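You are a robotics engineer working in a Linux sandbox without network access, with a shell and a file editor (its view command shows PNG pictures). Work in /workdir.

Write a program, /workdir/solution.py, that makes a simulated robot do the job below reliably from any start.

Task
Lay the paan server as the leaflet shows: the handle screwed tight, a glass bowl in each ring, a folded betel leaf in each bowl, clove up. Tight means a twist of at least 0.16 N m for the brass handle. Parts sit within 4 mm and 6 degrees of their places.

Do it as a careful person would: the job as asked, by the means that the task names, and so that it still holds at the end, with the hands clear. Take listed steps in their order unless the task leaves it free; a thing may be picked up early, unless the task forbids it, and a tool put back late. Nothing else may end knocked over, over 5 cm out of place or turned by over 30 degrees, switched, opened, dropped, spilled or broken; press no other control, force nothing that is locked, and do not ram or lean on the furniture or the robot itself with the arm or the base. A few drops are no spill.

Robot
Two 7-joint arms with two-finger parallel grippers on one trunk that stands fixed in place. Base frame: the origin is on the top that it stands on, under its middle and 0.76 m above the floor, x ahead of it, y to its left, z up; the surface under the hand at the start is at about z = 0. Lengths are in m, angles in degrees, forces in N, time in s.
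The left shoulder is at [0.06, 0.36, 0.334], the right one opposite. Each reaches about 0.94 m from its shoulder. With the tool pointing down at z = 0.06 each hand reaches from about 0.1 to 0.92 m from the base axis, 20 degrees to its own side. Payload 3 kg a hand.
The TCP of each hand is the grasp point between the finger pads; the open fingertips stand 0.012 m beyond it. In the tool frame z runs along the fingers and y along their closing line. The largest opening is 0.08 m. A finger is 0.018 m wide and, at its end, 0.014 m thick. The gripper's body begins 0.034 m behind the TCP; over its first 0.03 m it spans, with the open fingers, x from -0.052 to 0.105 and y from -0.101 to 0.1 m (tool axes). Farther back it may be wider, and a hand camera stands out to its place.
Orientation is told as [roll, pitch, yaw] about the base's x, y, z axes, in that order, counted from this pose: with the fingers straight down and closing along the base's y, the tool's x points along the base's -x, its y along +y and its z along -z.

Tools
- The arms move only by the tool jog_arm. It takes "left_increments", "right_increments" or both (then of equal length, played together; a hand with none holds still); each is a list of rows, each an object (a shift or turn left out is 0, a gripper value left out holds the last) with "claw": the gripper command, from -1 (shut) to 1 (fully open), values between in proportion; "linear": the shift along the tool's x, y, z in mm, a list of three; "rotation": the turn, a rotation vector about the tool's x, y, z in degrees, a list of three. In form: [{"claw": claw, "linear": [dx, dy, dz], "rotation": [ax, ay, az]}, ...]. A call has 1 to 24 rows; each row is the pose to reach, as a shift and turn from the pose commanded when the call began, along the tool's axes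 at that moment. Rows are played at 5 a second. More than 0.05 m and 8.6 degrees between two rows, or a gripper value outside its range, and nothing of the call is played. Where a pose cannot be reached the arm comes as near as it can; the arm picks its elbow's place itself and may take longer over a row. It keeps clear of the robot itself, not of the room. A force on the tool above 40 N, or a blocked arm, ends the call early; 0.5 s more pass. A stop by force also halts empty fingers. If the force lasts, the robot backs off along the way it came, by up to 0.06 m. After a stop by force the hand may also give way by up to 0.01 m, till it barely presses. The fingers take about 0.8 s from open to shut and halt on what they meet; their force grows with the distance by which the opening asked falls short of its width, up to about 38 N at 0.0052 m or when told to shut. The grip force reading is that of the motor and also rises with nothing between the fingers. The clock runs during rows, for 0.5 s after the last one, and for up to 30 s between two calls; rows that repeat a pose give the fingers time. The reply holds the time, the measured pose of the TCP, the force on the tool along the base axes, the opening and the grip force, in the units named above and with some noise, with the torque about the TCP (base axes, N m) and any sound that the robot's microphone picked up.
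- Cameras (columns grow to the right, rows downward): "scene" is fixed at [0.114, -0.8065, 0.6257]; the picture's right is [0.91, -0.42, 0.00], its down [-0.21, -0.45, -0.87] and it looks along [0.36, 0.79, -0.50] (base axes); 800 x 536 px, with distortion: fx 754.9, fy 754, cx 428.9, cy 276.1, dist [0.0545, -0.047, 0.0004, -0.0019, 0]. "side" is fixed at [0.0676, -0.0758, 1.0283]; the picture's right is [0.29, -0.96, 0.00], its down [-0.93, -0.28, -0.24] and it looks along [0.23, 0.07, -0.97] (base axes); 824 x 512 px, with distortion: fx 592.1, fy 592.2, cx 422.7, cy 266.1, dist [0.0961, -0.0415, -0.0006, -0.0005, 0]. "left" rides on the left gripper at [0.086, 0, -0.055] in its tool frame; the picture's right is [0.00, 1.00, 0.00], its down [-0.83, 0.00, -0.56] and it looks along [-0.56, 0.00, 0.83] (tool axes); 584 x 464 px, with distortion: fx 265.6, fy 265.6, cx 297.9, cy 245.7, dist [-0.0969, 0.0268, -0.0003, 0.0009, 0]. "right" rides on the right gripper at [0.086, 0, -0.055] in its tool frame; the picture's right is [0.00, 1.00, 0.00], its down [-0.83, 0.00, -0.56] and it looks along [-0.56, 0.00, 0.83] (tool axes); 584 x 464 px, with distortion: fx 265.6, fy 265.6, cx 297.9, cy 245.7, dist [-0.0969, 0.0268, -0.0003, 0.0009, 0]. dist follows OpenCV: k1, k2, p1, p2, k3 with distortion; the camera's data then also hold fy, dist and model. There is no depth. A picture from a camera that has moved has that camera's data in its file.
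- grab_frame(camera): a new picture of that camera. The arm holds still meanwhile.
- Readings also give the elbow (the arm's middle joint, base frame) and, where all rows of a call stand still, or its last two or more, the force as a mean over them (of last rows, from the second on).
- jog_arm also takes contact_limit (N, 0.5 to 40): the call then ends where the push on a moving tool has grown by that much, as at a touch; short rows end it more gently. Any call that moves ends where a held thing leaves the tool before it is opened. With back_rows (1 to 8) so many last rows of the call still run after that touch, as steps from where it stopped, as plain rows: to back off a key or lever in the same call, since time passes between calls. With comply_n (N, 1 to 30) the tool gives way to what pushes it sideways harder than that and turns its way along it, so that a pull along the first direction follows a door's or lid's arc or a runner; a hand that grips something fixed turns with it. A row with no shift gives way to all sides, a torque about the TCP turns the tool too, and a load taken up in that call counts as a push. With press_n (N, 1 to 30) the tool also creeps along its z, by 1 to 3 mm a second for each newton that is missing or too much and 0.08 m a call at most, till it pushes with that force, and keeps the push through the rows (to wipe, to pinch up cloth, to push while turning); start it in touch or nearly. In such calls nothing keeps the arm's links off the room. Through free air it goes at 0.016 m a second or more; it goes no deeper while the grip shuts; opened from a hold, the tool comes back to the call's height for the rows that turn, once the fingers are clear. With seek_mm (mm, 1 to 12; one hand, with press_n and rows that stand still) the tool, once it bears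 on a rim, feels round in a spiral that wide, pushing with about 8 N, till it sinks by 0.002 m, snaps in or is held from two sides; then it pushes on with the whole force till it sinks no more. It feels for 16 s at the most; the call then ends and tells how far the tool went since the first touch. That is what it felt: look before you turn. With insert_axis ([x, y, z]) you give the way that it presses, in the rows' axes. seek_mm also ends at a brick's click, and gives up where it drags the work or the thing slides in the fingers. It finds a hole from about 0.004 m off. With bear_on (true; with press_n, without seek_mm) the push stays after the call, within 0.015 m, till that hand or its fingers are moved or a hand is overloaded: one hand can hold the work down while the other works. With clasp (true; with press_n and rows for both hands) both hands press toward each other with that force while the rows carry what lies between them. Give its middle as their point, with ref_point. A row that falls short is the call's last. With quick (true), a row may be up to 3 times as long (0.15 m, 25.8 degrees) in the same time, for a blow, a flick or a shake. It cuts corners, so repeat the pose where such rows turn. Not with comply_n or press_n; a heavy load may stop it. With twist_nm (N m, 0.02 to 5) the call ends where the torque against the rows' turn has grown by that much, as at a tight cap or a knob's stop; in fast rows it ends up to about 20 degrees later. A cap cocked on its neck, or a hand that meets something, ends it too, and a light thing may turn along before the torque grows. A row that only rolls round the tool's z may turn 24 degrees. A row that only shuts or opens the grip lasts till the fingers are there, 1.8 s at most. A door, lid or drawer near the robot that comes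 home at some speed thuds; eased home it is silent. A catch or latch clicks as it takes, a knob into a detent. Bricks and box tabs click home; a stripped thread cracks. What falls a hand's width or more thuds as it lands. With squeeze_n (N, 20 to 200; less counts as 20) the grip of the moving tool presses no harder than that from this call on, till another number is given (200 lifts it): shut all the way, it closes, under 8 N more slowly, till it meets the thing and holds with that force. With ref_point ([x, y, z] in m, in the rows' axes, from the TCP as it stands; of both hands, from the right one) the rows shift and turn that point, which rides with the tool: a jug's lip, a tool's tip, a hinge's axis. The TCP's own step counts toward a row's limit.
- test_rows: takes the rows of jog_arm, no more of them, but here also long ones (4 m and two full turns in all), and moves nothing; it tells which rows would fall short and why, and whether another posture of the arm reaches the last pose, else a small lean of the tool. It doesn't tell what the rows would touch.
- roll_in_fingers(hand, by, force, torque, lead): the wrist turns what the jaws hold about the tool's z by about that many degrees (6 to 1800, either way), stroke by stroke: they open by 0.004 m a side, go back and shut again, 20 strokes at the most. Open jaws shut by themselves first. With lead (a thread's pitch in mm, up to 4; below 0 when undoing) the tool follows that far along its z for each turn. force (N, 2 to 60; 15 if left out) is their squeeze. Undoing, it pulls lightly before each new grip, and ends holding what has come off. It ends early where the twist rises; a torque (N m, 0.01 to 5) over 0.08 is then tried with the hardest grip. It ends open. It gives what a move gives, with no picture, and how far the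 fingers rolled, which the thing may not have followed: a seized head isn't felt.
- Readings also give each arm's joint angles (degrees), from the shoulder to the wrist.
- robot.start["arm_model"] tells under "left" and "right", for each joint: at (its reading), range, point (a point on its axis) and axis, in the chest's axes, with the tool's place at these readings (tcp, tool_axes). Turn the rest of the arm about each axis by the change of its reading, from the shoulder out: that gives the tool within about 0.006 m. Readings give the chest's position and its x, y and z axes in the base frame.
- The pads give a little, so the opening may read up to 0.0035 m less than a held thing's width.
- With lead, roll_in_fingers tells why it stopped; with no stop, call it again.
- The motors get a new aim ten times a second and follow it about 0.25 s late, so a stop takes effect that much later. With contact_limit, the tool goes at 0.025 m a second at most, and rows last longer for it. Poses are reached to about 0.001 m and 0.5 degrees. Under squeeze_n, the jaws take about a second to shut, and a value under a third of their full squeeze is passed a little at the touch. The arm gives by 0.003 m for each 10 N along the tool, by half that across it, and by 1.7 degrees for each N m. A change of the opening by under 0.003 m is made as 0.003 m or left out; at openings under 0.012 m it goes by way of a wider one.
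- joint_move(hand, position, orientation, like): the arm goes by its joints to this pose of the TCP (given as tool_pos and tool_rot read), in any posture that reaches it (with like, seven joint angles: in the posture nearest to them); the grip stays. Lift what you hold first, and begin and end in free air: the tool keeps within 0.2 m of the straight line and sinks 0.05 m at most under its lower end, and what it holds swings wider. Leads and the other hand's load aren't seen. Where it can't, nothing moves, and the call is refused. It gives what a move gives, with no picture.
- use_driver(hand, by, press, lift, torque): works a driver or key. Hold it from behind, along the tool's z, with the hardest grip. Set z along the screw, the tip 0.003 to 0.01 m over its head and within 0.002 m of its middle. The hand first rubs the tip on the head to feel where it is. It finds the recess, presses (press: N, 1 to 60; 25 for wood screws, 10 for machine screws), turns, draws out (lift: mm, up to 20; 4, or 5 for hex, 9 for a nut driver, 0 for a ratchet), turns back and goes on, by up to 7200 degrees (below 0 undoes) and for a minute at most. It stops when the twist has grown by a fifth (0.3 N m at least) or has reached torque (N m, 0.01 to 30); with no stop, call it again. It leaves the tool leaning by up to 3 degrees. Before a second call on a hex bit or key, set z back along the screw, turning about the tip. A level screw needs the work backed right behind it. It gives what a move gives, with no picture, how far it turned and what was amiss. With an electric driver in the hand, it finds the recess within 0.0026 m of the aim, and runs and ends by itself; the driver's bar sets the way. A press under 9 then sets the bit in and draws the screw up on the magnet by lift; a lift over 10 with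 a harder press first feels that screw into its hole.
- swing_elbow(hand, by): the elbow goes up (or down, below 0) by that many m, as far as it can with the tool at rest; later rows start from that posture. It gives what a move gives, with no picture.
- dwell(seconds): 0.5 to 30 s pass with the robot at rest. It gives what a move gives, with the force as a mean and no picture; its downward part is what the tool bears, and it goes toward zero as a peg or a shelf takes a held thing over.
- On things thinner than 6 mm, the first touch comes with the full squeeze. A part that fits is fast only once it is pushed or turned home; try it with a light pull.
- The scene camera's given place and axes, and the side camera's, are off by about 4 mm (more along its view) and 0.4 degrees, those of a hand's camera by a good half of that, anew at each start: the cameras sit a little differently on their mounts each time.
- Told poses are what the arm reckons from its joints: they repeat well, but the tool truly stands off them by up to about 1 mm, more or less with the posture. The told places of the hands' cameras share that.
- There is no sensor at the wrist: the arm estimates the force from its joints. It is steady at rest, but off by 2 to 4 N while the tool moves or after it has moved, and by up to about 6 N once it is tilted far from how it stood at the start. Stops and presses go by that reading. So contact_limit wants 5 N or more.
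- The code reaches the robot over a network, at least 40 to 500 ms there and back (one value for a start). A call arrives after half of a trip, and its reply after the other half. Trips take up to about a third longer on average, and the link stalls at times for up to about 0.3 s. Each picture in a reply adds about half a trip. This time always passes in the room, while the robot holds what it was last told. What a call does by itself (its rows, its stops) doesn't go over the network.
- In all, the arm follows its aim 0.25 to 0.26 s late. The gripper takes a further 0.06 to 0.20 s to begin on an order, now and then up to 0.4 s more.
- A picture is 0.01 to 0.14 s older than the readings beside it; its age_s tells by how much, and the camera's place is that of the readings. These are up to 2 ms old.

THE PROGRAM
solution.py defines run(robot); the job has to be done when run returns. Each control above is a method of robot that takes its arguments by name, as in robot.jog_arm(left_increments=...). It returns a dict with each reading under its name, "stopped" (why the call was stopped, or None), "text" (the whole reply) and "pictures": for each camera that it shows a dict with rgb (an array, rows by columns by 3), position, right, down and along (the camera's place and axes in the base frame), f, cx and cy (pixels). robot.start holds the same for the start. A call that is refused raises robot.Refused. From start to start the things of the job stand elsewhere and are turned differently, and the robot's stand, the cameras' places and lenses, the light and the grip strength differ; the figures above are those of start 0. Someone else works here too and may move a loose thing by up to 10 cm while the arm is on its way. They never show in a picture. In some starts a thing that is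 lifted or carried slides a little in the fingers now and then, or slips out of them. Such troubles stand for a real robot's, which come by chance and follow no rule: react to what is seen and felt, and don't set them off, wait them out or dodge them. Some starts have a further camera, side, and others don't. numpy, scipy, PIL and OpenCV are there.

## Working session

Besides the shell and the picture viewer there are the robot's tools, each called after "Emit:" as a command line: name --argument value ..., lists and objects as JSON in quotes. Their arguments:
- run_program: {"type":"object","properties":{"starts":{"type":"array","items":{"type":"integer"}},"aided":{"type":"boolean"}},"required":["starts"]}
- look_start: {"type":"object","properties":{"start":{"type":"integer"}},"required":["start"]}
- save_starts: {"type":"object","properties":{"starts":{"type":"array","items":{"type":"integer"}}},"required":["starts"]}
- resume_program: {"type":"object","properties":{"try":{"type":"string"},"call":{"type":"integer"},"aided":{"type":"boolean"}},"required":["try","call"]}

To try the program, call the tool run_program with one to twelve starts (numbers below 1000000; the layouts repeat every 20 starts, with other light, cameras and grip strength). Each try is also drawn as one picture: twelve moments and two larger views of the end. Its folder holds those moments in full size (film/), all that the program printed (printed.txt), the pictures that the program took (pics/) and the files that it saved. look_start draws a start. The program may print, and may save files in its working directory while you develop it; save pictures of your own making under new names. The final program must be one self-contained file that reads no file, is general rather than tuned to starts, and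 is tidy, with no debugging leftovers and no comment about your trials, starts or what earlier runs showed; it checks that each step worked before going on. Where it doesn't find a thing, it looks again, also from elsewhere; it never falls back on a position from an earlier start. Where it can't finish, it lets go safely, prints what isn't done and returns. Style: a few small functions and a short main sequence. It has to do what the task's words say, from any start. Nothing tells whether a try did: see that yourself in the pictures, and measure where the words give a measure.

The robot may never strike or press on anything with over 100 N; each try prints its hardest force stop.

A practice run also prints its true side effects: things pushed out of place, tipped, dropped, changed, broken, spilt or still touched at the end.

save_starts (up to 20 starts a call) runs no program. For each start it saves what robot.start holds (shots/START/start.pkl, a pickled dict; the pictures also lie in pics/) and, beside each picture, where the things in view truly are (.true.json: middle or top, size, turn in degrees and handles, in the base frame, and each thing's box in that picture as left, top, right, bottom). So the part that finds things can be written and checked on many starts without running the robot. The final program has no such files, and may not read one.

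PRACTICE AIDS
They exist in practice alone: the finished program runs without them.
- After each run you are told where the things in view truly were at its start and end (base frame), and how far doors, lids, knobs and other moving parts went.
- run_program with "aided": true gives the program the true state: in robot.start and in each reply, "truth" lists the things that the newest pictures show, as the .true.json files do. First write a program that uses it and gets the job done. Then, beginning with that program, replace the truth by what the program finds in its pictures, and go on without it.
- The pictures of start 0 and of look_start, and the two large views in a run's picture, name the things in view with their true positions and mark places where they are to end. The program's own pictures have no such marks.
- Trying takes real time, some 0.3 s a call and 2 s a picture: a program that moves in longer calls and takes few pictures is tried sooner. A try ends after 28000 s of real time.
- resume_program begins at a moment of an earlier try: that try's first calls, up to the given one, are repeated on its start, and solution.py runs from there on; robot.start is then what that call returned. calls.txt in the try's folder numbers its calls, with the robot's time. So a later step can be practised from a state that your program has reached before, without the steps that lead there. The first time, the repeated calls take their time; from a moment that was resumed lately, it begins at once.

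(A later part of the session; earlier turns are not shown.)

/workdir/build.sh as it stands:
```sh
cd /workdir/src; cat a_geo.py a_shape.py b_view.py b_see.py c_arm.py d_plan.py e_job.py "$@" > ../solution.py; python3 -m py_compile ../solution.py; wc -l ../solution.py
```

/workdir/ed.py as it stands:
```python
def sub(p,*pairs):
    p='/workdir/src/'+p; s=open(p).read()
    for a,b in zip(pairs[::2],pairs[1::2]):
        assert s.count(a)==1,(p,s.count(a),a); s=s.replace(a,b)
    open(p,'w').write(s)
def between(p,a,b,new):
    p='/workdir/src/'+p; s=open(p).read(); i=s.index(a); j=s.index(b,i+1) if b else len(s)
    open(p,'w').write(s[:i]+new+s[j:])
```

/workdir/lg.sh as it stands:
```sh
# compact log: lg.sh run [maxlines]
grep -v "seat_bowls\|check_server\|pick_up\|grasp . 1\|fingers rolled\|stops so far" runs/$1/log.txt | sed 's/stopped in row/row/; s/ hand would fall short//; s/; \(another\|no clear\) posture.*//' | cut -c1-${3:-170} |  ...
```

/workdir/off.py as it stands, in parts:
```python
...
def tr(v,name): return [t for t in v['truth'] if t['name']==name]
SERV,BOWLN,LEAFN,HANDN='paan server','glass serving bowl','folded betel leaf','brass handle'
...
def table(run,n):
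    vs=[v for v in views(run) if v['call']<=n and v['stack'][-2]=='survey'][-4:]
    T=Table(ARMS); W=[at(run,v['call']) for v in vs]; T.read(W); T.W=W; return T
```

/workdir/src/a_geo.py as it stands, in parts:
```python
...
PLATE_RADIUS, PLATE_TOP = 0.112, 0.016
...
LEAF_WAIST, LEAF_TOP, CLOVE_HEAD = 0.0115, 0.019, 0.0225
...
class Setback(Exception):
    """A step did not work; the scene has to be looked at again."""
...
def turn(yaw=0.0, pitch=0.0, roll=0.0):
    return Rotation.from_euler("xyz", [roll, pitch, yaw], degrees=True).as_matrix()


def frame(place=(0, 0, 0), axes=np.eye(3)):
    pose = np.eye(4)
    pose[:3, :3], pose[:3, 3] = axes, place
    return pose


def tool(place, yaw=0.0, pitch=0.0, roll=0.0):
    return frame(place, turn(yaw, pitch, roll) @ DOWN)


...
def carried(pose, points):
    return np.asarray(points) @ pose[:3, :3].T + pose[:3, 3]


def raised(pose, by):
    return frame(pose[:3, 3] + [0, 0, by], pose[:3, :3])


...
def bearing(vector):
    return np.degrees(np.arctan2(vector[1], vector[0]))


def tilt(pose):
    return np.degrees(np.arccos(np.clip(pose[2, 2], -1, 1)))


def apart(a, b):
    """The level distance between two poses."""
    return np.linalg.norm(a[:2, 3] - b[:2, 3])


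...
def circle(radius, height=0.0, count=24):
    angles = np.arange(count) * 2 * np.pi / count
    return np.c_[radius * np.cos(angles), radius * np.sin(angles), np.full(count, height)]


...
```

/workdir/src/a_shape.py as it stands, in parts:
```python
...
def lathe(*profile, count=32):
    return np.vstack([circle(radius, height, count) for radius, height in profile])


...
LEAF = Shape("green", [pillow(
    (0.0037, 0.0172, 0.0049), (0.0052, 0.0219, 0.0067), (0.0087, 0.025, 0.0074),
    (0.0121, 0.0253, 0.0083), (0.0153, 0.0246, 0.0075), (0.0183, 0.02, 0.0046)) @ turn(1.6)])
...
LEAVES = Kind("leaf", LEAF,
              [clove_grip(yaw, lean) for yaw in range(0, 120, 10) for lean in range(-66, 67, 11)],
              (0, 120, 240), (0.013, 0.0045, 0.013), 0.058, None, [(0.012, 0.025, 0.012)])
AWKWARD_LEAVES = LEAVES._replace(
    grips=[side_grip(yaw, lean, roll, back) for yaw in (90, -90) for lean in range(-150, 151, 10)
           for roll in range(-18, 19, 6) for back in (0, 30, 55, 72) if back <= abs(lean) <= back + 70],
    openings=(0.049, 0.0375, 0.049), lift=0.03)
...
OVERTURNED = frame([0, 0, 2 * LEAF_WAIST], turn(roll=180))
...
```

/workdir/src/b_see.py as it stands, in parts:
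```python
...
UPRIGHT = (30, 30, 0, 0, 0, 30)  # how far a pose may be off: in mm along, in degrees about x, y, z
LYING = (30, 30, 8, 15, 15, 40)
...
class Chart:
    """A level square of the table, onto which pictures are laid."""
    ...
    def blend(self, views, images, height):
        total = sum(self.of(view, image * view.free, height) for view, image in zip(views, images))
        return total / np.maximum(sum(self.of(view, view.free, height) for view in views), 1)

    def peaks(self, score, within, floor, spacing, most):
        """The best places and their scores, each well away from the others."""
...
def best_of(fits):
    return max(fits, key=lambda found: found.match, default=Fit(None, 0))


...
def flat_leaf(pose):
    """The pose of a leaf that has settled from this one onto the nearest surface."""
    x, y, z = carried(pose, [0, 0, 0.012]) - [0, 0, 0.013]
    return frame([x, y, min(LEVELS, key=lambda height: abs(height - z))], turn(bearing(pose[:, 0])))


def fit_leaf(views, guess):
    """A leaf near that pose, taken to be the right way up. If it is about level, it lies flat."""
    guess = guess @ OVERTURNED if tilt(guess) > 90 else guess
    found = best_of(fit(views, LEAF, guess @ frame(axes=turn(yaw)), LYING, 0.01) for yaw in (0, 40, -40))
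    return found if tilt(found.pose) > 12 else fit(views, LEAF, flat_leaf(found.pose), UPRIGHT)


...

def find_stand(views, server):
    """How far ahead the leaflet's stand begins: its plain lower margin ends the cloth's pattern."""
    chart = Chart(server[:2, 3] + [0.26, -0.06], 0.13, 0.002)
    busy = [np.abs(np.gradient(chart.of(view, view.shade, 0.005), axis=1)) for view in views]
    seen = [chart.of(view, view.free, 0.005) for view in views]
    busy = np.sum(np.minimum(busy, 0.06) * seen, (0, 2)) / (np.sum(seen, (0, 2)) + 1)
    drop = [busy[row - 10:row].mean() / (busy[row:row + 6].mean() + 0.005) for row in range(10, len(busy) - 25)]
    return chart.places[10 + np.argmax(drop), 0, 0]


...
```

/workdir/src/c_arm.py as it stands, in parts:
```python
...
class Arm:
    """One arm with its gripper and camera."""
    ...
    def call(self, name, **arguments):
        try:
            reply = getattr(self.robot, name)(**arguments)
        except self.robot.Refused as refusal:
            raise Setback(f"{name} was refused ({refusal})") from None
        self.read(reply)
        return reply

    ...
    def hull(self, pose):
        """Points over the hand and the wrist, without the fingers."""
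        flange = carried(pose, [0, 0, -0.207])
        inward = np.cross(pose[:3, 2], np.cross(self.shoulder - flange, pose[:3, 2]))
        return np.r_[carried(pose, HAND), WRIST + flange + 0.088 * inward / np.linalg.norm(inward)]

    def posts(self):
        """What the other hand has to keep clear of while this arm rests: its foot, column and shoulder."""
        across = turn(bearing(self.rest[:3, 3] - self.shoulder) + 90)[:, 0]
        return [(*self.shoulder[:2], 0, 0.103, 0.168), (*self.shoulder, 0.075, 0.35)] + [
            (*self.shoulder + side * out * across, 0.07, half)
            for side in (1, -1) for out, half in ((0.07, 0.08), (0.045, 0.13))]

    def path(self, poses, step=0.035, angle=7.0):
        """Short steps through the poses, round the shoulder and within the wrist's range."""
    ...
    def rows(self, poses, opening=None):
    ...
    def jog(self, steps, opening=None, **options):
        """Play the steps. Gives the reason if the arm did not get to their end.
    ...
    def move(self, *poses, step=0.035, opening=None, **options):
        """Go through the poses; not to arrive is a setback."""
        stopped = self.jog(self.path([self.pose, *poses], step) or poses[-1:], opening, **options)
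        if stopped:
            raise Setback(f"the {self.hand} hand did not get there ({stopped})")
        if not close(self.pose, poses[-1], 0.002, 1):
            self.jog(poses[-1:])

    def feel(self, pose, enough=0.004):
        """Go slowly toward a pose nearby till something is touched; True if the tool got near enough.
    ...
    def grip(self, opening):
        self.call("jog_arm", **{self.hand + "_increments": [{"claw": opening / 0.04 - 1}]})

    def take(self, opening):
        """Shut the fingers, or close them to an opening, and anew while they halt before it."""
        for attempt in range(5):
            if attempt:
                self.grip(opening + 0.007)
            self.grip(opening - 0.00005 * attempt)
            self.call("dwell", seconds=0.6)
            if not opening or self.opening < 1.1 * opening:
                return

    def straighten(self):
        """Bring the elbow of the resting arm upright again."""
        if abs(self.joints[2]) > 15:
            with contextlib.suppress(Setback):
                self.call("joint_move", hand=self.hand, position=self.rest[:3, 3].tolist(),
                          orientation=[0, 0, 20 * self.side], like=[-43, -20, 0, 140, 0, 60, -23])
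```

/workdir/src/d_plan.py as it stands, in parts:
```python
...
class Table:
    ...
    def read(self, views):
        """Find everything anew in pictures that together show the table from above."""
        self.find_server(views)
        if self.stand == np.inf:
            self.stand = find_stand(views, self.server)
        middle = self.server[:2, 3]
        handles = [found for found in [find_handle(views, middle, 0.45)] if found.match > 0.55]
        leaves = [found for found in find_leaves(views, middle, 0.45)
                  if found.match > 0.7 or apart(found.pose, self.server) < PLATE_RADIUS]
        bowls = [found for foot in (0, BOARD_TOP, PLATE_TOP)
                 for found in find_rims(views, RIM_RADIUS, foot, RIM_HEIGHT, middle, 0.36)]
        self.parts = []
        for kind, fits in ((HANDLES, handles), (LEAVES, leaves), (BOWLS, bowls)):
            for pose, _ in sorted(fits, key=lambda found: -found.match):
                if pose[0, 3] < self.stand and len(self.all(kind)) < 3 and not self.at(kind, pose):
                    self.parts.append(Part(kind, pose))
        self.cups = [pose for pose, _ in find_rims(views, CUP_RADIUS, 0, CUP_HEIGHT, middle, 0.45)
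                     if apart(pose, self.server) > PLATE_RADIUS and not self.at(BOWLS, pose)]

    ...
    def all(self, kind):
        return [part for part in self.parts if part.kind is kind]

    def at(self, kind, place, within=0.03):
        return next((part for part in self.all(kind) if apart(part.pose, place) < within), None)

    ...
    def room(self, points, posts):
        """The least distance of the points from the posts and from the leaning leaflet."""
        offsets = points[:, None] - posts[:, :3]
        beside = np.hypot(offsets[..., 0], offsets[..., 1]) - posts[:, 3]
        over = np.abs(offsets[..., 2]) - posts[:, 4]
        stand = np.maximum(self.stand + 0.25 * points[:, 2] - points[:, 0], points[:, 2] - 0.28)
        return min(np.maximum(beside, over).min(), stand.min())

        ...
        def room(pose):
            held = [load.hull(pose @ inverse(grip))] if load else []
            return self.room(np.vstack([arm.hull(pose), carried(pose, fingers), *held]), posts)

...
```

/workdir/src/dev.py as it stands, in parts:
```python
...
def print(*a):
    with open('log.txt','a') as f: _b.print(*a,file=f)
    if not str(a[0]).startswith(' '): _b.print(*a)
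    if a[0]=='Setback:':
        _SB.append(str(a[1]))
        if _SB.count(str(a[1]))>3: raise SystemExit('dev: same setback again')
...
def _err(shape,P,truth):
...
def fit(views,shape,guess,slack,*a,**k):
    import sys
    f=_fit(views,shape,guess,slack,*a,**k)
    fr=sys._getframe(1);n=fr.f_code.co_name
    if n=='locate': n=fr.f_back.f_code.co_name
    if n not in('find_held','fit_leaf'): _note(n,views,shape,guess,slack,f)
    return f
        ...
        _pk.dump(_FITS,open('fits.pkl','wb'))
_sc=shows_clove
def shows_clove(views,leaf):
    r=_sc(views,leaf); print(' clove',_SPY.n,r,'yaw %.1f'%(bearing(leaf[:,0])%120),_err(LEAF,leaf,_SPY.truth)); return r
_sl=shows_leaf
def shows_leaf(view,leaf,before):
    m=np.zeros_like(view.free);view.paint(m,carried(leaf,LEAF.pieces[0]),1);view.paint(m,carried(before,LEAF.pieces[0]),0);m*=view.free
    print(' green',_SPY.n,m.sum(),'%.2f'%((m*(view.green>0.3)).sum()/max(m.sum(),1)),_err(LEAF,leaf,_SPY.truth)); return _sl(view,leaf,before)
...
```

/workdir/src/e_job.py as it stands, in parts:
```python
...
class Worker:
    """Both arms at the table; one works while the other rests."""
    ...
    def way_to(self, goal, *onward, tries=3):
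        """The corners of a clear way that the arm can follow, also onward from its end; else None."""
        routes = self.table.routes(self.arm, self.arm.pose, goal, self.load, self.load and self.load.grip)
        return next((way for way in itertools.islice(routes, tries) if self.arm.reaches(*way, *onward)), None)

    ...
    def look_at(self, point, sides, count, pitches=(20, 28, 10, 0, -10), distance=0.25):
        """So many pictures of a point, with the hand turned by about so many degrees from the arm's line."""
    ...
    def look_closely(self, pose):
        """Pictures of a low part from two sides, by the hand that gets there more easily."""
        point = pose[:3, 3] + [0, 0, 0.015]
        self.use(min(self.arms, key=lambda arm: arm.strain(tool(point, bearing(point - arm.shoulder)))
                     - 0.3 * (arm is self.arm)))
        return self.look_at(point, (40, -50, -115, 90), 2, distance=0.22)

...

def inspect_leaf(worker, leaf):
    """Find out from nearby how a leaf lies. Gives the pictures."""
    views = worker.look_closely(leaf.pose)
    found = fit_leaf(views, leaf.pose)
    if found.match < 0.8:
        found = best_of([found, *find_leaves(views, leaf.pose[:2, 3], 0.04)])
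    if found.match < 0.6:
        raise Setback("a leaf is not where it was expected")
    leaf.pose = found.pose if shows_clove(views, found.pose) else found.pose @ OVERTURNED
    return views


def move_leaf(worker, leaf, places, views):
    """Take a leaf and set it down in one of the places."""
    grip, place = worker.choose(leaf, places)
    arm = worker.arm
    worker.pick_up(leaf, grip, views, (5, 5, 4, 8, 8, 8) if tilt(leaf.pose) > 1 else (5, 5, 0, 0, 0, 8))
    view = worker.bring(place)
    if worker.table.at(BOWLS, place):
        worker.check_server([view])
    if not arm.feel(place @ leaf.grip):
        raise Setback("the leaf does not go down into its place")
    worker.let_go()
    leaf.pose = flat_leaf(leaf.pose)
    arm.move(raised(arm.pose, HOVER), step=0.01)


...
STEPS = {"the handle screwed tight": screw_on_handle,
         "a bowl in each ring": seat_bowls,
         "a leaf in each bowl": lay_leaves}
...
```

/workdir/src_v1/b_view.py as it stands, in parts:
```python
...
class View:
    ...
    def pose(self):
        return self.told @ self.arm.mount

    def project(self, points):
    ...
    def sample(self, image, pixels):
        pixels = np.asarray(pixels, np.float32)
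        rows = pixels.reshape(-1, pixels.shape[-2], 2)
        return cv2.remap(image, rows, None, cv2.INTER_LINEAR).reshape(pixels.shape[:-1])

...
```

```bash
cd /workdir && cat > src/x3.py <<'E'

def run(robot):
    a=Arm(robot,'left'); low=a.pose.copy()
    def series(tag,ways,n):
        o=tag+':'
        for _ in range(n):
            for w in ways: a.grip(w)
            f=(a.opening,a.squeeze); a.call('dwell',seconds=0.6)
            o+=(' %.1f/%.0f>'%(f[0]*1000,f[1]) if abs(f[0]-a.opening)>0.0005 or f[1]>5 else ' ')+'%.1f/%.1f'%(a.opening*1000,a.squeeze)
        print(o)
    a.move(raised(low,0.02),step=0.005)
    series('air 13>4.5',(0.013,0.0045),25)
    series('air 8>4.5',(0.008,0.0045),25)
    a.grip(0.013); a.feel(low)
    series('clove 8.3>4.9',(0.0083,0.0049),25)
    series('clove 13>4.9',(0.013,0.0049),25)
    series('clove 8.1>4.7',(0.0081,0.0047),25)
    series('clove 13>4.7',(0.013,0.0047),25)
    a.grip(0.013); a.move(raised(low,0.05))
E
sh build.sh x3.py
```

```text
1297 ../solution.py
```

Emit:
resume_program --try "runs/025_start64" --call 261 --aided true

```text
start 64: the program ran to its end; ended at 1330 s after 455 calls; force stops 0; side effects: none; picture: runs/026_start64/film.png
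truly, at the start (base frame, m): paan server middle [0.255, 0.055, 0.016], turned -90.0 degrees; glass serving bowl middle [0.187, 0.25, 0.035], turned -90.0 degrees; folded betel leaf middle [0.161, -0.114, 0.02], turned 122.0 degrees; glass serving bowl middle [0.305, 0.25, 0.035], turned -50.0 degrees; folded betel leaf middle [0.254, -0.109, 0.02], turned -151.0 degrees; glass serving bowl middle [0.423, 0.25, 0.035], turned -10.0 degrees; folded betel leaf middle [0.357, -0.151, 0.02], turned -176.0 degrees; brass handle middle [0.417, -0.132, 0.071], turned -89.0 degrees; leaflet middle [0.6, 0.012, 0.133], turned -90.0 degrees; lid middle [0.55, -0.38, 0.093], turned -102.0 degrees; honey jar middle [0.55, -0.38, 0.048], turned -102.0 degrees; steel cup of cardamom pods middle [0.365, -0.335, 0.02], turned -90.0 degrees; lid middle [0.51, -0.55, 0.059], turned -12.0 degrees; steel cup of rock sugar middle [0.42, -0.255, 0.02], turned -90.0 degrees; glass bowl middle [0.593, 0.29, 0.027], turned -4.0 degrees; pale betel leaf piece middle [0.598, 0.278, 0.005], its own corners [[0.593, 0.272, 0.005], [0.592, 0.275, 0.005], [0.602, 0.285, 0.005], [0.605, 0.284, 0.006]], 100% lying open
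truly, at the end (base frame, m): paan server middle [0.255, 0.055, 0.016], turned -90.0 degrees; glass serving bowl middle [0.223, 0.001, 0.043], turned 107.0 degrees; folded betel leaf middle [0.217, 0.113, 0.033], turned 149.0 degrees; glass serving bowl middle [0.32, 0.055, 0.043], turned -65.0 degrees; folded betel leaf middle [0.254, -0.108, 0.02], turned -151.0 degrees; glass serving bowl middle [0.221, 0.109, 0.043], turned 3.0 degrees; folded betel leaf middle [0.357, -0.151, 0.02], turned -176.0 degrees; brass handle middle [0.255, 0.055, 0.082], turned -49.0 degrees; leaf board middle [0.302, -0.135, 0.01], turned -89.0 degrees; steel cup of fennel seeds middle [0.33, -0.25, 0.02], turned -90.0 degrees; steel cup of rock sugar middle [0.42, -0.255, 0.02], turned -90.0 degrees; steel cup of cardamom pods middle [0.365, -0.335, 0.02], turned -90.0 degrees; lid middle [0.51, -0.55, 0.059], turned -12.0 degrees; leaflet middle [0.6, 0.012, 0.133], turned -90.0 degrees; bowl board middle [0.305, 0.25, 0.004], turned -90.0 degrees; side plate middle [0.26, -0.535, 0.01], turned -90.0 degrees
air 13>4.5: 4.7/0.0 5.3/0.1 4.7/0.0 3.7/0.0 5.0/0.0 4.3/0.0 4.7/0.1 5.3/0.0 4.3/0.0 4.7/0.1 5.3/0.1 4.7/0.0 5.0/0.0 4.3/0.1 4.3/0.0 4.7/0.0 5.3/0.0 4.7/0.0 3.4/0.0 5.0/0.0 4.0/0.0 4.0/0.0 4.3/0.0 4.3/0.1 4.7/0.1
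air 8>4.5: 5.0/0.1 4.3/0.0 5.3/0.0 4.7/0.1 5.0/0.1 3.7/0.1 5.0/0.1 3.7/0.1 5.0/0.1 3.4/0.1 4.0/0.0 4.3/0.0 5.0/0.0 4.0/0.0 4.0/0.2 5.6/0.0 4.0/0.0 5.3/0.1 3.7/0.0 4.3/0.1 5.0/0.1 4.0/0.0 4.0/0.0 4.3/0.0 4.0/0.0
clove 8.3>4.9: 5.3/0.2 5.3/0.2 5.3/0.5 5.3/0.2 5.0/0.9 5.0/1.0 4.7/2.0 5.0/0.6 4.7/1.4 5.3/0.4 5.3/0.2 5.6/0.0 5.0/1.2 5.9/0.0 5.3/0.8 5.0/1.7 5.6/0.1 5.0/1.3 4.7/2.7 5.0/1.8 5.6/0.0 4.7/2.9 4.7/1.8 5.3/0.4 5.0/1.9
clove 13>4.9: 5.6/0.0 5.6/0.1 5.0/1.0 4.7/1.8 5.3/0.1 5.0/1.4 4.7/2.5 5.3/1.0 5.0/1.1 4.7/3.0 5.3/0.6 5.0/1.5 5.6/0.0 5.3/0.0 5.0/1.2 4.7/2.8 5.3/0.1 5.0/0.9 5.9/0.0 5.6/0.0 5.3/0.4 5.0/1.1 4.7/2.5 5.3/0.4 5.0/1.8
clove 8.1>4.7: 5.3/0.0 5.6/0.0 4.7/1.9 5.6/0.1 5.0/0.8 4.7/2.8 5.0/1.5 5.6/0.0 4.7/1.8 5.6/0.0 5.0/1.2 5.6/0.0 5.0/1.2 4.7/3.3 4.7/2.4 4.7/2.4 5.6/0.2 5.0/1.5 5.6/0.0 4.7/2.6 5.0/0.5 5.0/1.8 5.3/0.1 5.6/0.0 4.7/1.8
clove 13>4.7: 5.6/0.2 5.6/0.0 5.6/0.1 5.3/0.1 5.0/0.6 4.7/2.7 5.6/0.0 5.6/0.1 5.3/0.0 5.0/0.7 4.7/2.1 5.6/0.1 5.3/0.0 5.0/1.0 4.7/2.6 5.6/0.1 3.4/38>5.6/0.0 5.3/0.0 5.0/1.0 4.7/2.5 5.6/0.1 5.3/0>4.3/1.4 5.0/0.6 4.7/2.9 5.3/0.1
```

```bash
cd /workdir && sh lg.sh 025_start69 400 230 | grep -B4 -A2 "Setback"; echo; sh lg.sh 025_start68 400 250 | sed -n '/ grip 227/,$p' | grep -v "dwelt" | head -36; sed -n 190,198p runs/023_start52/calls.txt | tr '\n' ';'; sed -n 162,170p runs/025_start69/calls.txt | tr '\n' ';'
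```

```text
 grip 162 l 0.0045 -> 0.0045 0.4 [ 0.2387 -0.1444  0.0398] [-0.1, -0.1, -114.9] [0.2, -0.3, 2.9]
 dwelt 163 0.0048 1.6
 green 165 1234.0 0.93 leaf [ 238 -144   38] t0.1 err [-0.9 -0.4  0.9] T0 y0.1
 green 170 2776.0 0.00 leaf [274 109  80] t0.2 err [ 50.9 200.3  72.3] T0 y-62.9
Setback: the leaf is not in the fingers
 survey 187 8.7s stand 0.548 cups 4 [('h', 305, 55, 19, 0), ('l', 415, -149, 8, 0), ('l', 315, -132, 8, 0), ('l', 219, -93, 8, 0), ('b', 274, 107, 16, 0), ('b', 271, -1, 16, 0), ('b', 367, 54, 16, 0)]
 clove 204 True yaw 93.0 leaf [218 -93   8] t0.0 err [-1.2 -0.3  0.5] T0 y-0.0

 grip 227 l 0.00445 -> 0.0053 0.1 [ 0.3997 -0.2683  0.0389] [0.0, 0.0, -115.5] [0.9, 2.2, 0.8]
 green 230 1993.0 0.91 leaf [ 400 -268   38] t0.0 err [-0.4  1.7 -0.2] T0 y1.5
 green 234 3287.0 0.00 leaf [ 274 -100   81] t0.4 err [   0.7 -107.1   60. ] T0 y0.9
Setback: the leaf is not in the fingers
 survey 252 8.1s stand 0.549 cups 2 [('h', 306, -46, 18, 0), ('l', 274, 7, 22, 0), ('l', 367, -48, 22, 0), ('l', 361, -256, 0, 0), ('b', 367, -46, 16, 0), ('b', 273, 9, 16, 0), ('b', 275, -100, 16, 0)]
Setback: a leaf is not where it was expected
 survey 287 8.2s stand 0.549 cups 4 [('h', 305, -45, 18, 0), ('l', 367, -47, 22, 0), ('l', 274, 8, 22, 0), ('b', 275, -99, 16, 0), ('b', 366, -46, 16, 0), ('b', 273, 9, 16, 0)]
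Setback: a leaf is not in sight
 survey 309 7.4s stand 0.549 cups 2 [('h', 306, -45, 18, 1), ('l', 367, -48, 22, 0), ('l', 274, 7, 22, 0), ('l', 360, -256, 0, 0), ('b', 366, -48, 16, 0), ('b', 273, 9, 16, 0), ('b', 275, -99, 16, 0)]
Setback: a leaf is not where it was expected
 survey 341 6.7s stand 0.549 cups 4 [('h', 306, -45, 19, 0), ('l', 368, -47, 22, 0), ('l', 274, 7, 22, 0), ('b', 367, -47, 16, 0), ('b', 276, -100, 16, 0), ('b', 273, 8, 16, 0)]
Setback: a leaf is not in sight
 survey 363 7.7s stand 0.549 cups 3 [('h', 305, -45, 18, 0), ('l', 367, -47, 22, 0), ('l', 274, 8, 22, 0), ('l', 362, -250, 3, 17), ('b', 366, -46, 16, 0), ('b', 275, -99, 16, 0), ('b', 274, 9, 16, 0)]
 clove 377 True yaw 101.0 leaf [ 369 -236    3] t74.2 err [  6.4  -2.8 -18.8] T86 y-18.0
Setback: the leaf has moved
 survey 399 7.7s stand 0.549 cups 2 [('h', 306, -45, 19, 0), ('l', 274, 7, 22, 0), ('l', 367, -47, 22, 0), ('b', 367, -46, 16, 0), ('b', 273, 9, 16, 0), ('b', 276, -100, 16, 0)]
Setback: a leaf is not in sight
 survey 422 7.8s stand 0.549 cups 4 [('h', 306, -45, 19, 0), ('l', 368, -47, 22, 0), ('l', 274, 7, 22, 0), ('l', 361, -250, 5, 13), ('b', 273, 9, 16, 0), ('b', 366, -47, 16, 0), ('b', 275, -99, 16, 0)]
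 clove 436 True yaw 110.4 leaf [ 364 -233   17] t78.5 err [ 2.5 -0.3 -5.1] T86 y-8.6
 fit 441 grasp l 3 m0.84 leaf [ 361 -232   24] t87.1 err [ 0.6  1.6 -0.4] T86 y0.3
 grip 444 l 0.0045 -> 0.0043 2.3 [ 0.3602 -0.2626  0.0311] [10.1, 20.8, -84.8] [1.3, 0.5, 0.9]
 green 447 2135.0 0.87 leaf [ 360 -232   53] t87.1 err [-0.1  0.9  0.1] T85 y-0.6
 green 452 4072.0 0.75 leaf [274 -98  89] t30.6 err [ 0.2 -0.3 -0.7] T29 y-1.8
 grip 456 l 0.013 -> 0.0135 0.2 [ 0.2718 -0.0876  0.0607] [-0.2, -35.0, 100.1] [3.1, 2.7, 1.6]
 clove 466 True yaw 28.8 leaf [367 -46  22] t0.0 err [-0.6  0.9  1.5] T1 y0.8
 clove 474 True yaw 29.2 leaf [273   8  22] t0.0 err [-0.1  1.   1.5] T0 y0.2
 clove 482 True yaw 41.2 leaf [273 -98  22] t0.0 err [0.7 0.7 1.5] T0 y0.2
 fit 487 grasp l 3 m0.82 leaf [273 -98  22] t0.0 err [1.2 0.6 1.5] T0 y-0.1
 grip 490 l 0.0045 -> 0.005 2.4 [ 0.2733 -0.0983  0.0532] [0.1, -0.1, -159.1] [1.8, 2.2, 2.2]
 grip 499 l 0.013 -> 0.0127 0.1 [ 0.274  -0.0987  0.053 ] [0.2, -0.1, -170.0] [1.0, 0.2, 1.7]
 clove 508 True yaw 30.0 leaf [274 -99  22] t0.0 err [1.1 1.2 1.5] T0 y0.0
The server is laid.
END calls 512 pics 109 clock 924.4 real 1123
190 447.0 s jog_arm;191 448.2 s jog_arm;192 449.6 s dwell;193 451.3 s jog_arm;194 451.6 s grab_frame;195 452.2 s test_rows;196 456.0 s jog_arm;197 456.9 s jog_arm;198 457.2 s grab_frame;162 354.5 s jog_arm;163 355.9 s dwell;164 357.6 s jog_arm;165 357.8 s grab_frame;166 358.3 s test_rows;167 363.9 s jog_arm;168 365.1 s jog_arm;169 366.0 s jog_arm;170 366.4 s grab_frame;
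```

```bash
cd /workdir && cat > src/x4.py <<'E'

def run(robot):
    a=Arm(robot,'left'); np.set_printoptions(suppress=True,precision=3)
    up=raised(a.pose,0.043); goal=tool([0.274,0.109,up[2,3]],-20)
    for p in a.path([a.pose,up,goal],0.02)[:14]:
        r=a.call('jog_arm',**a.rows(a.path([a.pose,p],0.005)))
        g=robot.grab_frame(camera='left')
        print(r['clock'],a.pose[:3,3],a.opening,a.squeeze,r['stopped'],[t['centre'][2] for t in g['truth'] if t['name']=='folded betel leaf'],[l for l in r['text'].split('\n') if 'sound' in l or 'heard' in l])
E
sh build.sh x4.py
```

```text
1286 ../solution.py
```

Emit:
resume_program --try "runs/025_start69" --call 164 --aided true

```text
start 69: the program ran to its end; ended at 384 s after 28 calls; force stops 0; side effects: server handle is still touched; picture: runs/027_start69/film.png
truly, at the start (base frame, m): paan server middle [0.305, 0.055, 0.016], turned -90.0 degrees; glass serving bowl middle [0.237, 0.25, 0.035], turned -90.0 degrees; folded betel leaf middle [0.242, -0.148, 0.02], turned -65.0 degrees; glass serving bowl middle [0.355, 0.25, 0.035], turned -50.0 degrees; folded betel leaf middle [0.319, -0.133, 0.02], turned -18.0 degrees; glass serving bowl middle [0.473, 0.25, 0.035], turned -10.0 degrees; folded betel leaf middle [0.411, -0.147, 0.02], turned 147.0 degrees; brass handle middle [0.47, -0.138, 0.071], turned -90.0 degrees; lid middle [0.6, -0.38, 0.093], turned -102.0 degrees; lid middle [0.56, -0.55, 0.059], turned -12.0 degrees; honey jar middle [0.6, -0.38, 0.048], turned -102.0 degrees; leaflet middle [0.643, 0.02, 0.133], turned -90.0 degrees; food box middle [0.56, -0.55, 0.03], turned -12.0 degrees; glass bowl middle [0.693, 0.301, 0.027], turned -6.0 degrees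; steel cup of cardamom pods middle [0.415, -0.335, 0.02], turned -90.0 degrees; folded betel leaf piece middle [0.689, 0.301, 0.011], its own corners [[0.68, 0.289, 0.011], [0.679, 0.29, 0.014], [0.702, 0.312, 0.017], [0.705, 0.311, 0.016]], 52% lying open
truly, at the end (base frame, m): paan server middle [0.307, 0.074, 0.016], turned -95.0 degrees; glass serving bowl middle [0.269, 0.022, 0.043], turned -141.0 degrees; folded betel leaf middle [0.185, -0.04, 0.009], turned 132.0 degrees; glass serving bowl middle [0.37, 0.069, 0.043], turned -69.0 degrees; folded betel leaf middle [0.319, -0.133, 0.02], turned -18.0 degrees; glass serving bowl middle [0.28, 0.13, 0.043], turned -1.0 degrees; folded betel leaf middle [0.411, -0.147, 0.02], turned 147.0 degrees; brass handle middle [0.307, 0.074, 0.082], turned -51.0 degrees; leaf board middle [0.355, -0.138, 0.01], turned -90.0 degrees; bowl board middle [0.355, 0.25, 0.004], turned -90.0 degrees; steel cup of fennel seeds middle [0.38, -0.25, 0.02], turned -90.0 degrees; leaflet middle [0.643, 0.02, 0.133], turned -90.0 degrees; side plate middle [0.31, -0.535, 0.01], turned -90.0 degrees; steel cup of rock sugar middle [0.47, -0.255, 0.02], turned -90.0 degrees; lid middle [0.56, -0.55, 0.059], turned -12.0 degrees; fresh betel leaf middle [0.397, 0.416, 0.005], its own corners [[0.359, 0.455, 0.005], [0.345, 0.406, 0.006], [0.402, 0.39, 0.005], [0.416, 0.437, 0.004]], 100% lying open
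358.9 [ 0.239 -0.143  0.084] 0.0048 2.3 None [0.064, 0.02, 0.02] []
360.6 [ 0.238 -0.145  0.099] 0.0048 1.5 None [0.079, 0.02, 0.02] []
362.3 [ 0.239 -0.143  0.113] 0.0048 1.7 None [0.093, 0.02, 0.02] []
364.2 [ 0.246 -0.127  0.113] 0.0048 2.3 None [0.093, 0.02, 0.02] []
366.1 [ 0.253 -0.109  0.112] 0.0048 1.5 None [0.093, 0.02, 0.02] []
368.1 [ 0.258 -0.092  0.113] 0.0042 0.0 None [0.009, 0.02, 0.02] []
370.0 [ 0.263 -0.075  0.113] 0.0042 0.1 None [0.009, 0.02, 0.02] []
371.9 [ 0.268 -0.057  0.113] 0.0042 0.1 None [0.009, 0.02, 0.02] []
373.7 [ 0.272 -0.041  0.113] 0.0042 0.0 None [0.009, 0.02, 0.02] []
375.6 [ 0.275 -0.023  0.113] 0.0042 0.1 None [0.009, 0.02, 0.02] []
377.6 [ 0.277 -0.006  0.113] 0.0042 0.1 None [0.009, 0.02, 0.02] []
379.4 [0.278 0.011 0.113] 0.0042 0.1 None [0.009, 0.02, 0.02] []
381.3 [0.278 0.025 0.114] 0.0022 0.0 None [0.009, 0.02, 0.02] []
383.4 [0.281 0.045 0.114] 0.0022 0.1 None [0.009, 0.02, 0.02] []
```

```bash
cd /workdir && cat > e5.py <<'E'
from ed import *
between('b_see.py','def fit_leaf','def shows_leaf','''def fit_leaf(views, middle):
    """A leaf about that point, tilted or on its edge if it doesn't lie flat. Which face has the clove is left open."""
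    def near(middle, axes):
        return fit(views, LEAF, frame(middle, axes) @ frame([0, 0, -LEAF_WAIST]), LYING, 0.01)

    found = best_of(near(middle, turn(yaw)) for yaw in (0, 40, -40))
    for lean, way in itertools.product((45, 90), range(0, 360, 45)):
        if found.match < 0.85:
            found = best_of([found, near([*carried(found.pose, [0, 0, LEAF_WAIST])[:2], middle[2]], turn(way, -lean))])
    pose = found.pose @ OVERTURNED if tilt(found.pose) > 90 else found.pose
    flat = fit(views, LEAF, flat_leaf(pose), UPRIGHT)
    return flat if tilt(pose) < 12 or flat.match > found.match - 0.05 else fit(views, LEAF, pose, LYING)


def find_leaves(views, near, within):
    """Fit a folded leaf to each green patch of about its size, the likeliest first."""
    chart = Chart(near, within + 0.04, 0.002)
    radii = np.linalg.norm(Chart((0, 0), 0.04, chart.cell).places, axis=2)
    core, beside = radii < 0.015, (radii > 0.03) & (radii < 0.04)
    green = chart.blend(views, [view.green for view in views], 0.025)
    score = cv2.filter2D(green, -1, core / core.sum() - beside / beside.sum())
    return (fit_leaf(views, [*place, 0.023]) for place, _ in chart.peaks(score, within, 0.4, 0.03, 7))


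''')
between('b_see.py','def shows_clove','def find_stand','''def facing(view, leaf):
    """How squarely a leaf turns its top (1) or its underside (-1) to the camera."""
    toward = view.pose[:3, 3] - leaf[:3, 3]
    return leaf[:3, 2] @ toward / np.linalg.norm(toward)


def shows_clove(view, leaf):
    """Whether a dull spot stands out of the green where a leaf at that pose has its clove."""
    spots = view.project(carried(leaf, lathe((0.001, CLOVE_HEAD), (0.0025, CLOVE_HEAD), count=12)))
    around = view.project(carried(leaf, circle(0.008, LEAF_TOP)))
    dull = view.sample(view.shade, spots) < np.median(view.sample(view.shade, around)) + 0.25
    return np.mean(dull & (view.sample(view.green, spots) < 0.4)) > 0.15


def with_clove(views, leaf):
    """That pose or the overturned one, whichever puts the clove where the pictures have it."""
    view = max(views, key=lambda one: abs(facing(one, leaf)))
    front = leaf if facing(view, leaf) > 0 else leaf @ OVERTURNED
    return front if shows_clove(view, front) else front @ OVERTURNED


''')
between('e_job.py','def inspect_leaf','def move_leaf','''def inspect_leaf(worker, leaf):
    """Find out from nearby how a leaf lies. Gives the pictures."""
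    views = worker.look_closely(leaf.pose)
    found = fit_leaf(views, carried(leaf.pose, [0, 0, LEAF_WAIST]))
    if found.match < 0.8:
        found = best_of([found, *find_leaves(views, leaf.pose[:2, 3], 0.04)])
    if tilt(found.pose) > 50:
        middle = carried(found.pose, [0, 0, LEAF_WAIST])
        views += worker.look_at(middle, (-150, -70, 10, 80), 4, (0, -10, 10))
        found = fit(views, LEAF, found.pose, LYING)
    if found.match < 0.6:
        raise Setback("a leaf is not where it was expected")
    leaf.pose = with_clove(views, found.pose)
    return views


''')
sub('d_plan.py','''        leaves = [found for found in find_leaves(views, middle, 0.45)
                  if found.match > 0.7 or apart(found.pose, self.server) < PLATE_RADIUS]
''','''        leaves = itertools.islice((found for found in find_leaves(views, middle, 0.45) if found.pose[0, 3] < self.stand
                                   and (found.match > 0.7 or apart(found.pose, self.server) < PLATE_RADIUS)), 3)
''')
between('c_arm.py','    def take(','    def straighten','''    def take(self, opening):
        """Shut the fingers, or close them lightly to an opening, and anew while they don't bear on anything."""
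        for attempt in range(16):
            if attempt:
                self.grip(opening + 0.004)
            self.grip(opening - 0.00002 * attempt)
            self.call("dwell", seconds=0.6)
            if not opening or self.squeeze > 1.3 and self.opening < 1.08 * opening:
                return

''')
sub('a_shape.py','(0.013, 0.0045, 0.013)','(0.013, 0.00485, 0.013)')
between('dev.py','_sc=shows_clove','_sl=shows_leaf','''_sc=with_clove
def with_clove(views,leaf):
    r=_sc(views,leaf); print(' clove',_SPY.n,tilt(r)<90,'yaw %.1f'%(bearing(r[:,0])%120),_err(LEAF,r,_SPY.truth),'f%.2f'%max(abs(facing(v,leaf)) for v in views)); return r
''')
E
python3 e5.py && sh build.sh dev.py && cat > t21.py <<'E'
from off import *
import re,time,multiprocessing
def one(run):
    V=views(run);o=run[5:]
    for l in open(run+'/log.txt'):
        if m:=re.match(r' clove (\d+) \w+ yaw ([\d.]+) leaf \[(.*?)\] t([\d.]+).* T(\d+)',l):
            W=[at(run,c) for c in [v['call'] for v in V if v['call']<=int(m[1])][-2:]];t=time.time()
            p=np.array(m[3].split(),float)/1000;c=min([x['centre'] for x in tr(W[-1].v,LEAFN)],key=lambda c:np.linalg.norm(c-p))
            f=fit_leaf(W,np.array(c));P=with_clove(W,f.pose)
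            o+=' m%.2f/t%.0f(%s)f%.2f/%.0fs'%(f.match,tilt(P),m[5],max(abs(facing(w,P)) for w in W),time.time()-t)+('!!' if abs(tilt(P)-int(m[5]))>8 else '')
    return o
with multiprocessing.Pool(8) as P:
    for o in P.imap(one,sorted(sum([glob.glob('runs/'+a+'*') for a in sys.argv[1:]],[]))): print(o)
E
OMP_NUM_THREADS=1 python3 t21.py 023 025 | sed 's/ m[01].[0-9]*\/t0([0-3])f[01].[0-9]*\/[012]s/ ./g'; cat > t22.py <<'E'
from off import *
import time
run=sys.argv[1]
for n in sys.argv[2:]:
    t=time.time();T=table(run,int(n));print(n,'%.0fs'%(time.time()-t),[(*np.round(p.pose[:3,3]*1000).astype(int).tolist(),round(tilt(p.pose))) for p in T.all(LEAVES)],[(*np.round(f.pose[:2,3]*1000).astype(int).tolist(),round(float(f.match),2)) for f in find_leaves(T.W,T.server[:2,3],.45)])
E
python3 t22.py runs/025_start68 40 252 287 309 341 363 399
```

```text
1388 ../solution.py
023_start22 . . . . . . .
023_start30 m1.00/t36(34)f0.88/1s . . . . . m0.84/t0(0)f0.99/3s .
023_start33 m0.92/t24(24)f0.48/1s . . . . . .
023_start41 m0.97/t20(21)f0.92/1s . . . . .
023_start45 . . m0.93/t24(22)f0.87/1s . m0.79/t0(0)f1.00/5s . .
023_start46 m0.85/t34(32)f0.35/1s m0.88/t34(32)f0.36/1s . . m0.91/t34(32)f0.36/1s m0.89/t34(32)f0.35/1s
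023_start47 . . m1.00/t21(22)f0.99/1s . . .
023_start52 m0.98/t35(31)f0.91/1s . . m1.00/t140(140)f0.85/1s m0.97/t141(140)f0.88/1s m1.00/t141(140)f0.86/1s m0.97/t141(140)f0.88/1s
025_start60 . . m0.98/t31(27)f0.94/1s . . .
025_start64 . . . . m0.89/t18(0)f0.94/1s!! . .
025_start66 m0.88/t32(32)f0.35/1s . . . . . .
025_start68 . . . m0.84/t87(86)f0.11/6s m0.83/t87(86)f0.10/4s . . . .
025_start69 . . . . . . .
025_start71 . . . . . .
025_start74 . . . . . . . .
025_start75 . . . . . . .
025_start76 . . . . m0.82/t0(0)f0.99/3s .
025_start77 . . . . . .
025_start78 . . . . . .
025_start79 . . . . . .
40 8s [(273, -203, 8, 0), (248, -269, 0, 0), (399, -270, 8, 0)] [(248, -269, 0.96), (273, -203, 1.0), (399, -270, 0.93), (651, 207, 0.76), (421, 394, 0.46), (312, 315, 0.55), (413, 310, 0.54)]
252 10s [(361, -235, 22, 86), (274, 7, 22, 0), (367, -48, 22, 0)] [(274, 7, 0.92), (367, -48, 0.91), (628, 214, 0.77), (361, -235, 0.98), (422, 396, 0.41), (292, 303, 0.59), (415, 313, 0.59)]
287 10s [(367, -47, 22, 0), (361, -233, 23, 83), (274, 8, 22, 0)] [(367, -47, 0.97), (274, 8, 0.87), (627, 208, 0.76), (361, -233, 0.97), (422, 395, 0.49), (413, 310, 0.57), (293, 301, 0.54)]
309 9s [(361, -234, 21, 87), (367, -48, 22, 0), (274, 7, 22, 0)] [(367, -48, 0.93), (274, 7, 0.88), (644, 218, 0.86), (361, -234, 0.99), (422, 396, 0.51), (413, 310, 0.58), (312, 314, 0.59)]
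341 10s [(361, -233, 24, 87), (368, -47, 22, 0), (274, 7, 22, 0)] [(274, 7, 0.92), (368, -47, 0.95), (639, 217, 0.8), (361, -233, 0.99), (418, 399, 0.5), (677, 3, 0.62), (292, 302, 0.58)]
363 9s [(361, -233, 23, 82), (367, -47, 22, 0), (274, 8, 22, 0)] [(367, -47, 0.97), (274, 8, 0.87), (643, 215, 0.83), (361, -233, 0.98), (422, 395, 0.54), (414, 310, 0.59), (294, 301, 0.52)]
399 9s [(361, -234, 22, 86), (274, 7, 22, 0), (367, -47, 22, 0)] [(367, -47, 0.91), (274, 7, 0.92), (632, 215, 0.77), (361, -234, 0.98), (421, 396, 0.48), (413, 310, 0.57), (292, 303, 0.58)]
```

```bash
cd /workdir && cat > e6.py <<'E'
from ed import *
sub('c_arm.py','self.grip(opening - 0.00002 * attempt)','self.grip(opening * (1 - 0.004 * attempt))')
E
python3 e6.py; cat > src/throw.py <<'E'

# ---- dev only: let things fall to test the recovery
_bring=Worker.bring;_N={}
def _br(s,place):
    p=s.load;k=p.kind.name;a=s.arm
    if p.lift>0.01 and p.kind is not AWKWARD_LEAVES and _N.get(k,0)<len(_DROP.get(k,())):
        _N[k]=_N.get(k,0)+1
        if _DROP[k][_N[k]-1]:
            rg=np.random.default_rng(int(abs(a.pose[:3].sum())*1e7)+_SPY.n)
            way=s.way_to(raised(place,p.lift)@p.grip,tries=10);st=a.path([a.pose,*way],0.01)
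            i=int(rg.uniform(0.25,0.95)*len(st));a.jog(st[:i+1])
            if k=='leaf':
                d=turn(rg.uniform(0,360))@[0.03,0,0];P=a.pose.copy()
                Q=[raised(P,0.02),frame(P[:3,3]+[0,0,0.05]+d*.5,turn(0,*rg.uniform(-17,17,2))@P[:3,:3])]
                if s.table.room(a.hull(Q[1]),s.table.posts(p))>0.01:
                    r=a.rows([Q[0],Q[1],Q[1]],0.02);a.call('jog_arm',quick=True,**r)
                else: a.grip(0.02)
                a.grip(0.0045)
            else: a.grip(p.kind.openings[2]);a.jog([raised(a.pose,0.02),raised(a.pose,0.04)]);a.grip(0)
            print('  dropped',k,_SPY.n,a.pose[:3,3].round(3))
    return _bring(s,place)
Worker.bring=_br
E
cat > src/d_handle.py <<'E'
_DROP={'handle':[1]}
del STEPS["a bowl in each ring"],STEPS["a leaf in each bowl"]
E
cat > src/d_leaf.py <<'E'
_DROP={'leaf':[1,0,1,0,1]}
E
cat > src/d_bowl.py <<'E'
_DROP={'bowl':[1,0,1]}
del STEPS["a leaf in each bowl"]
E
sh build.sh dev.py throw.py d_handle.py
```

```text
1412 ../solution.py
```

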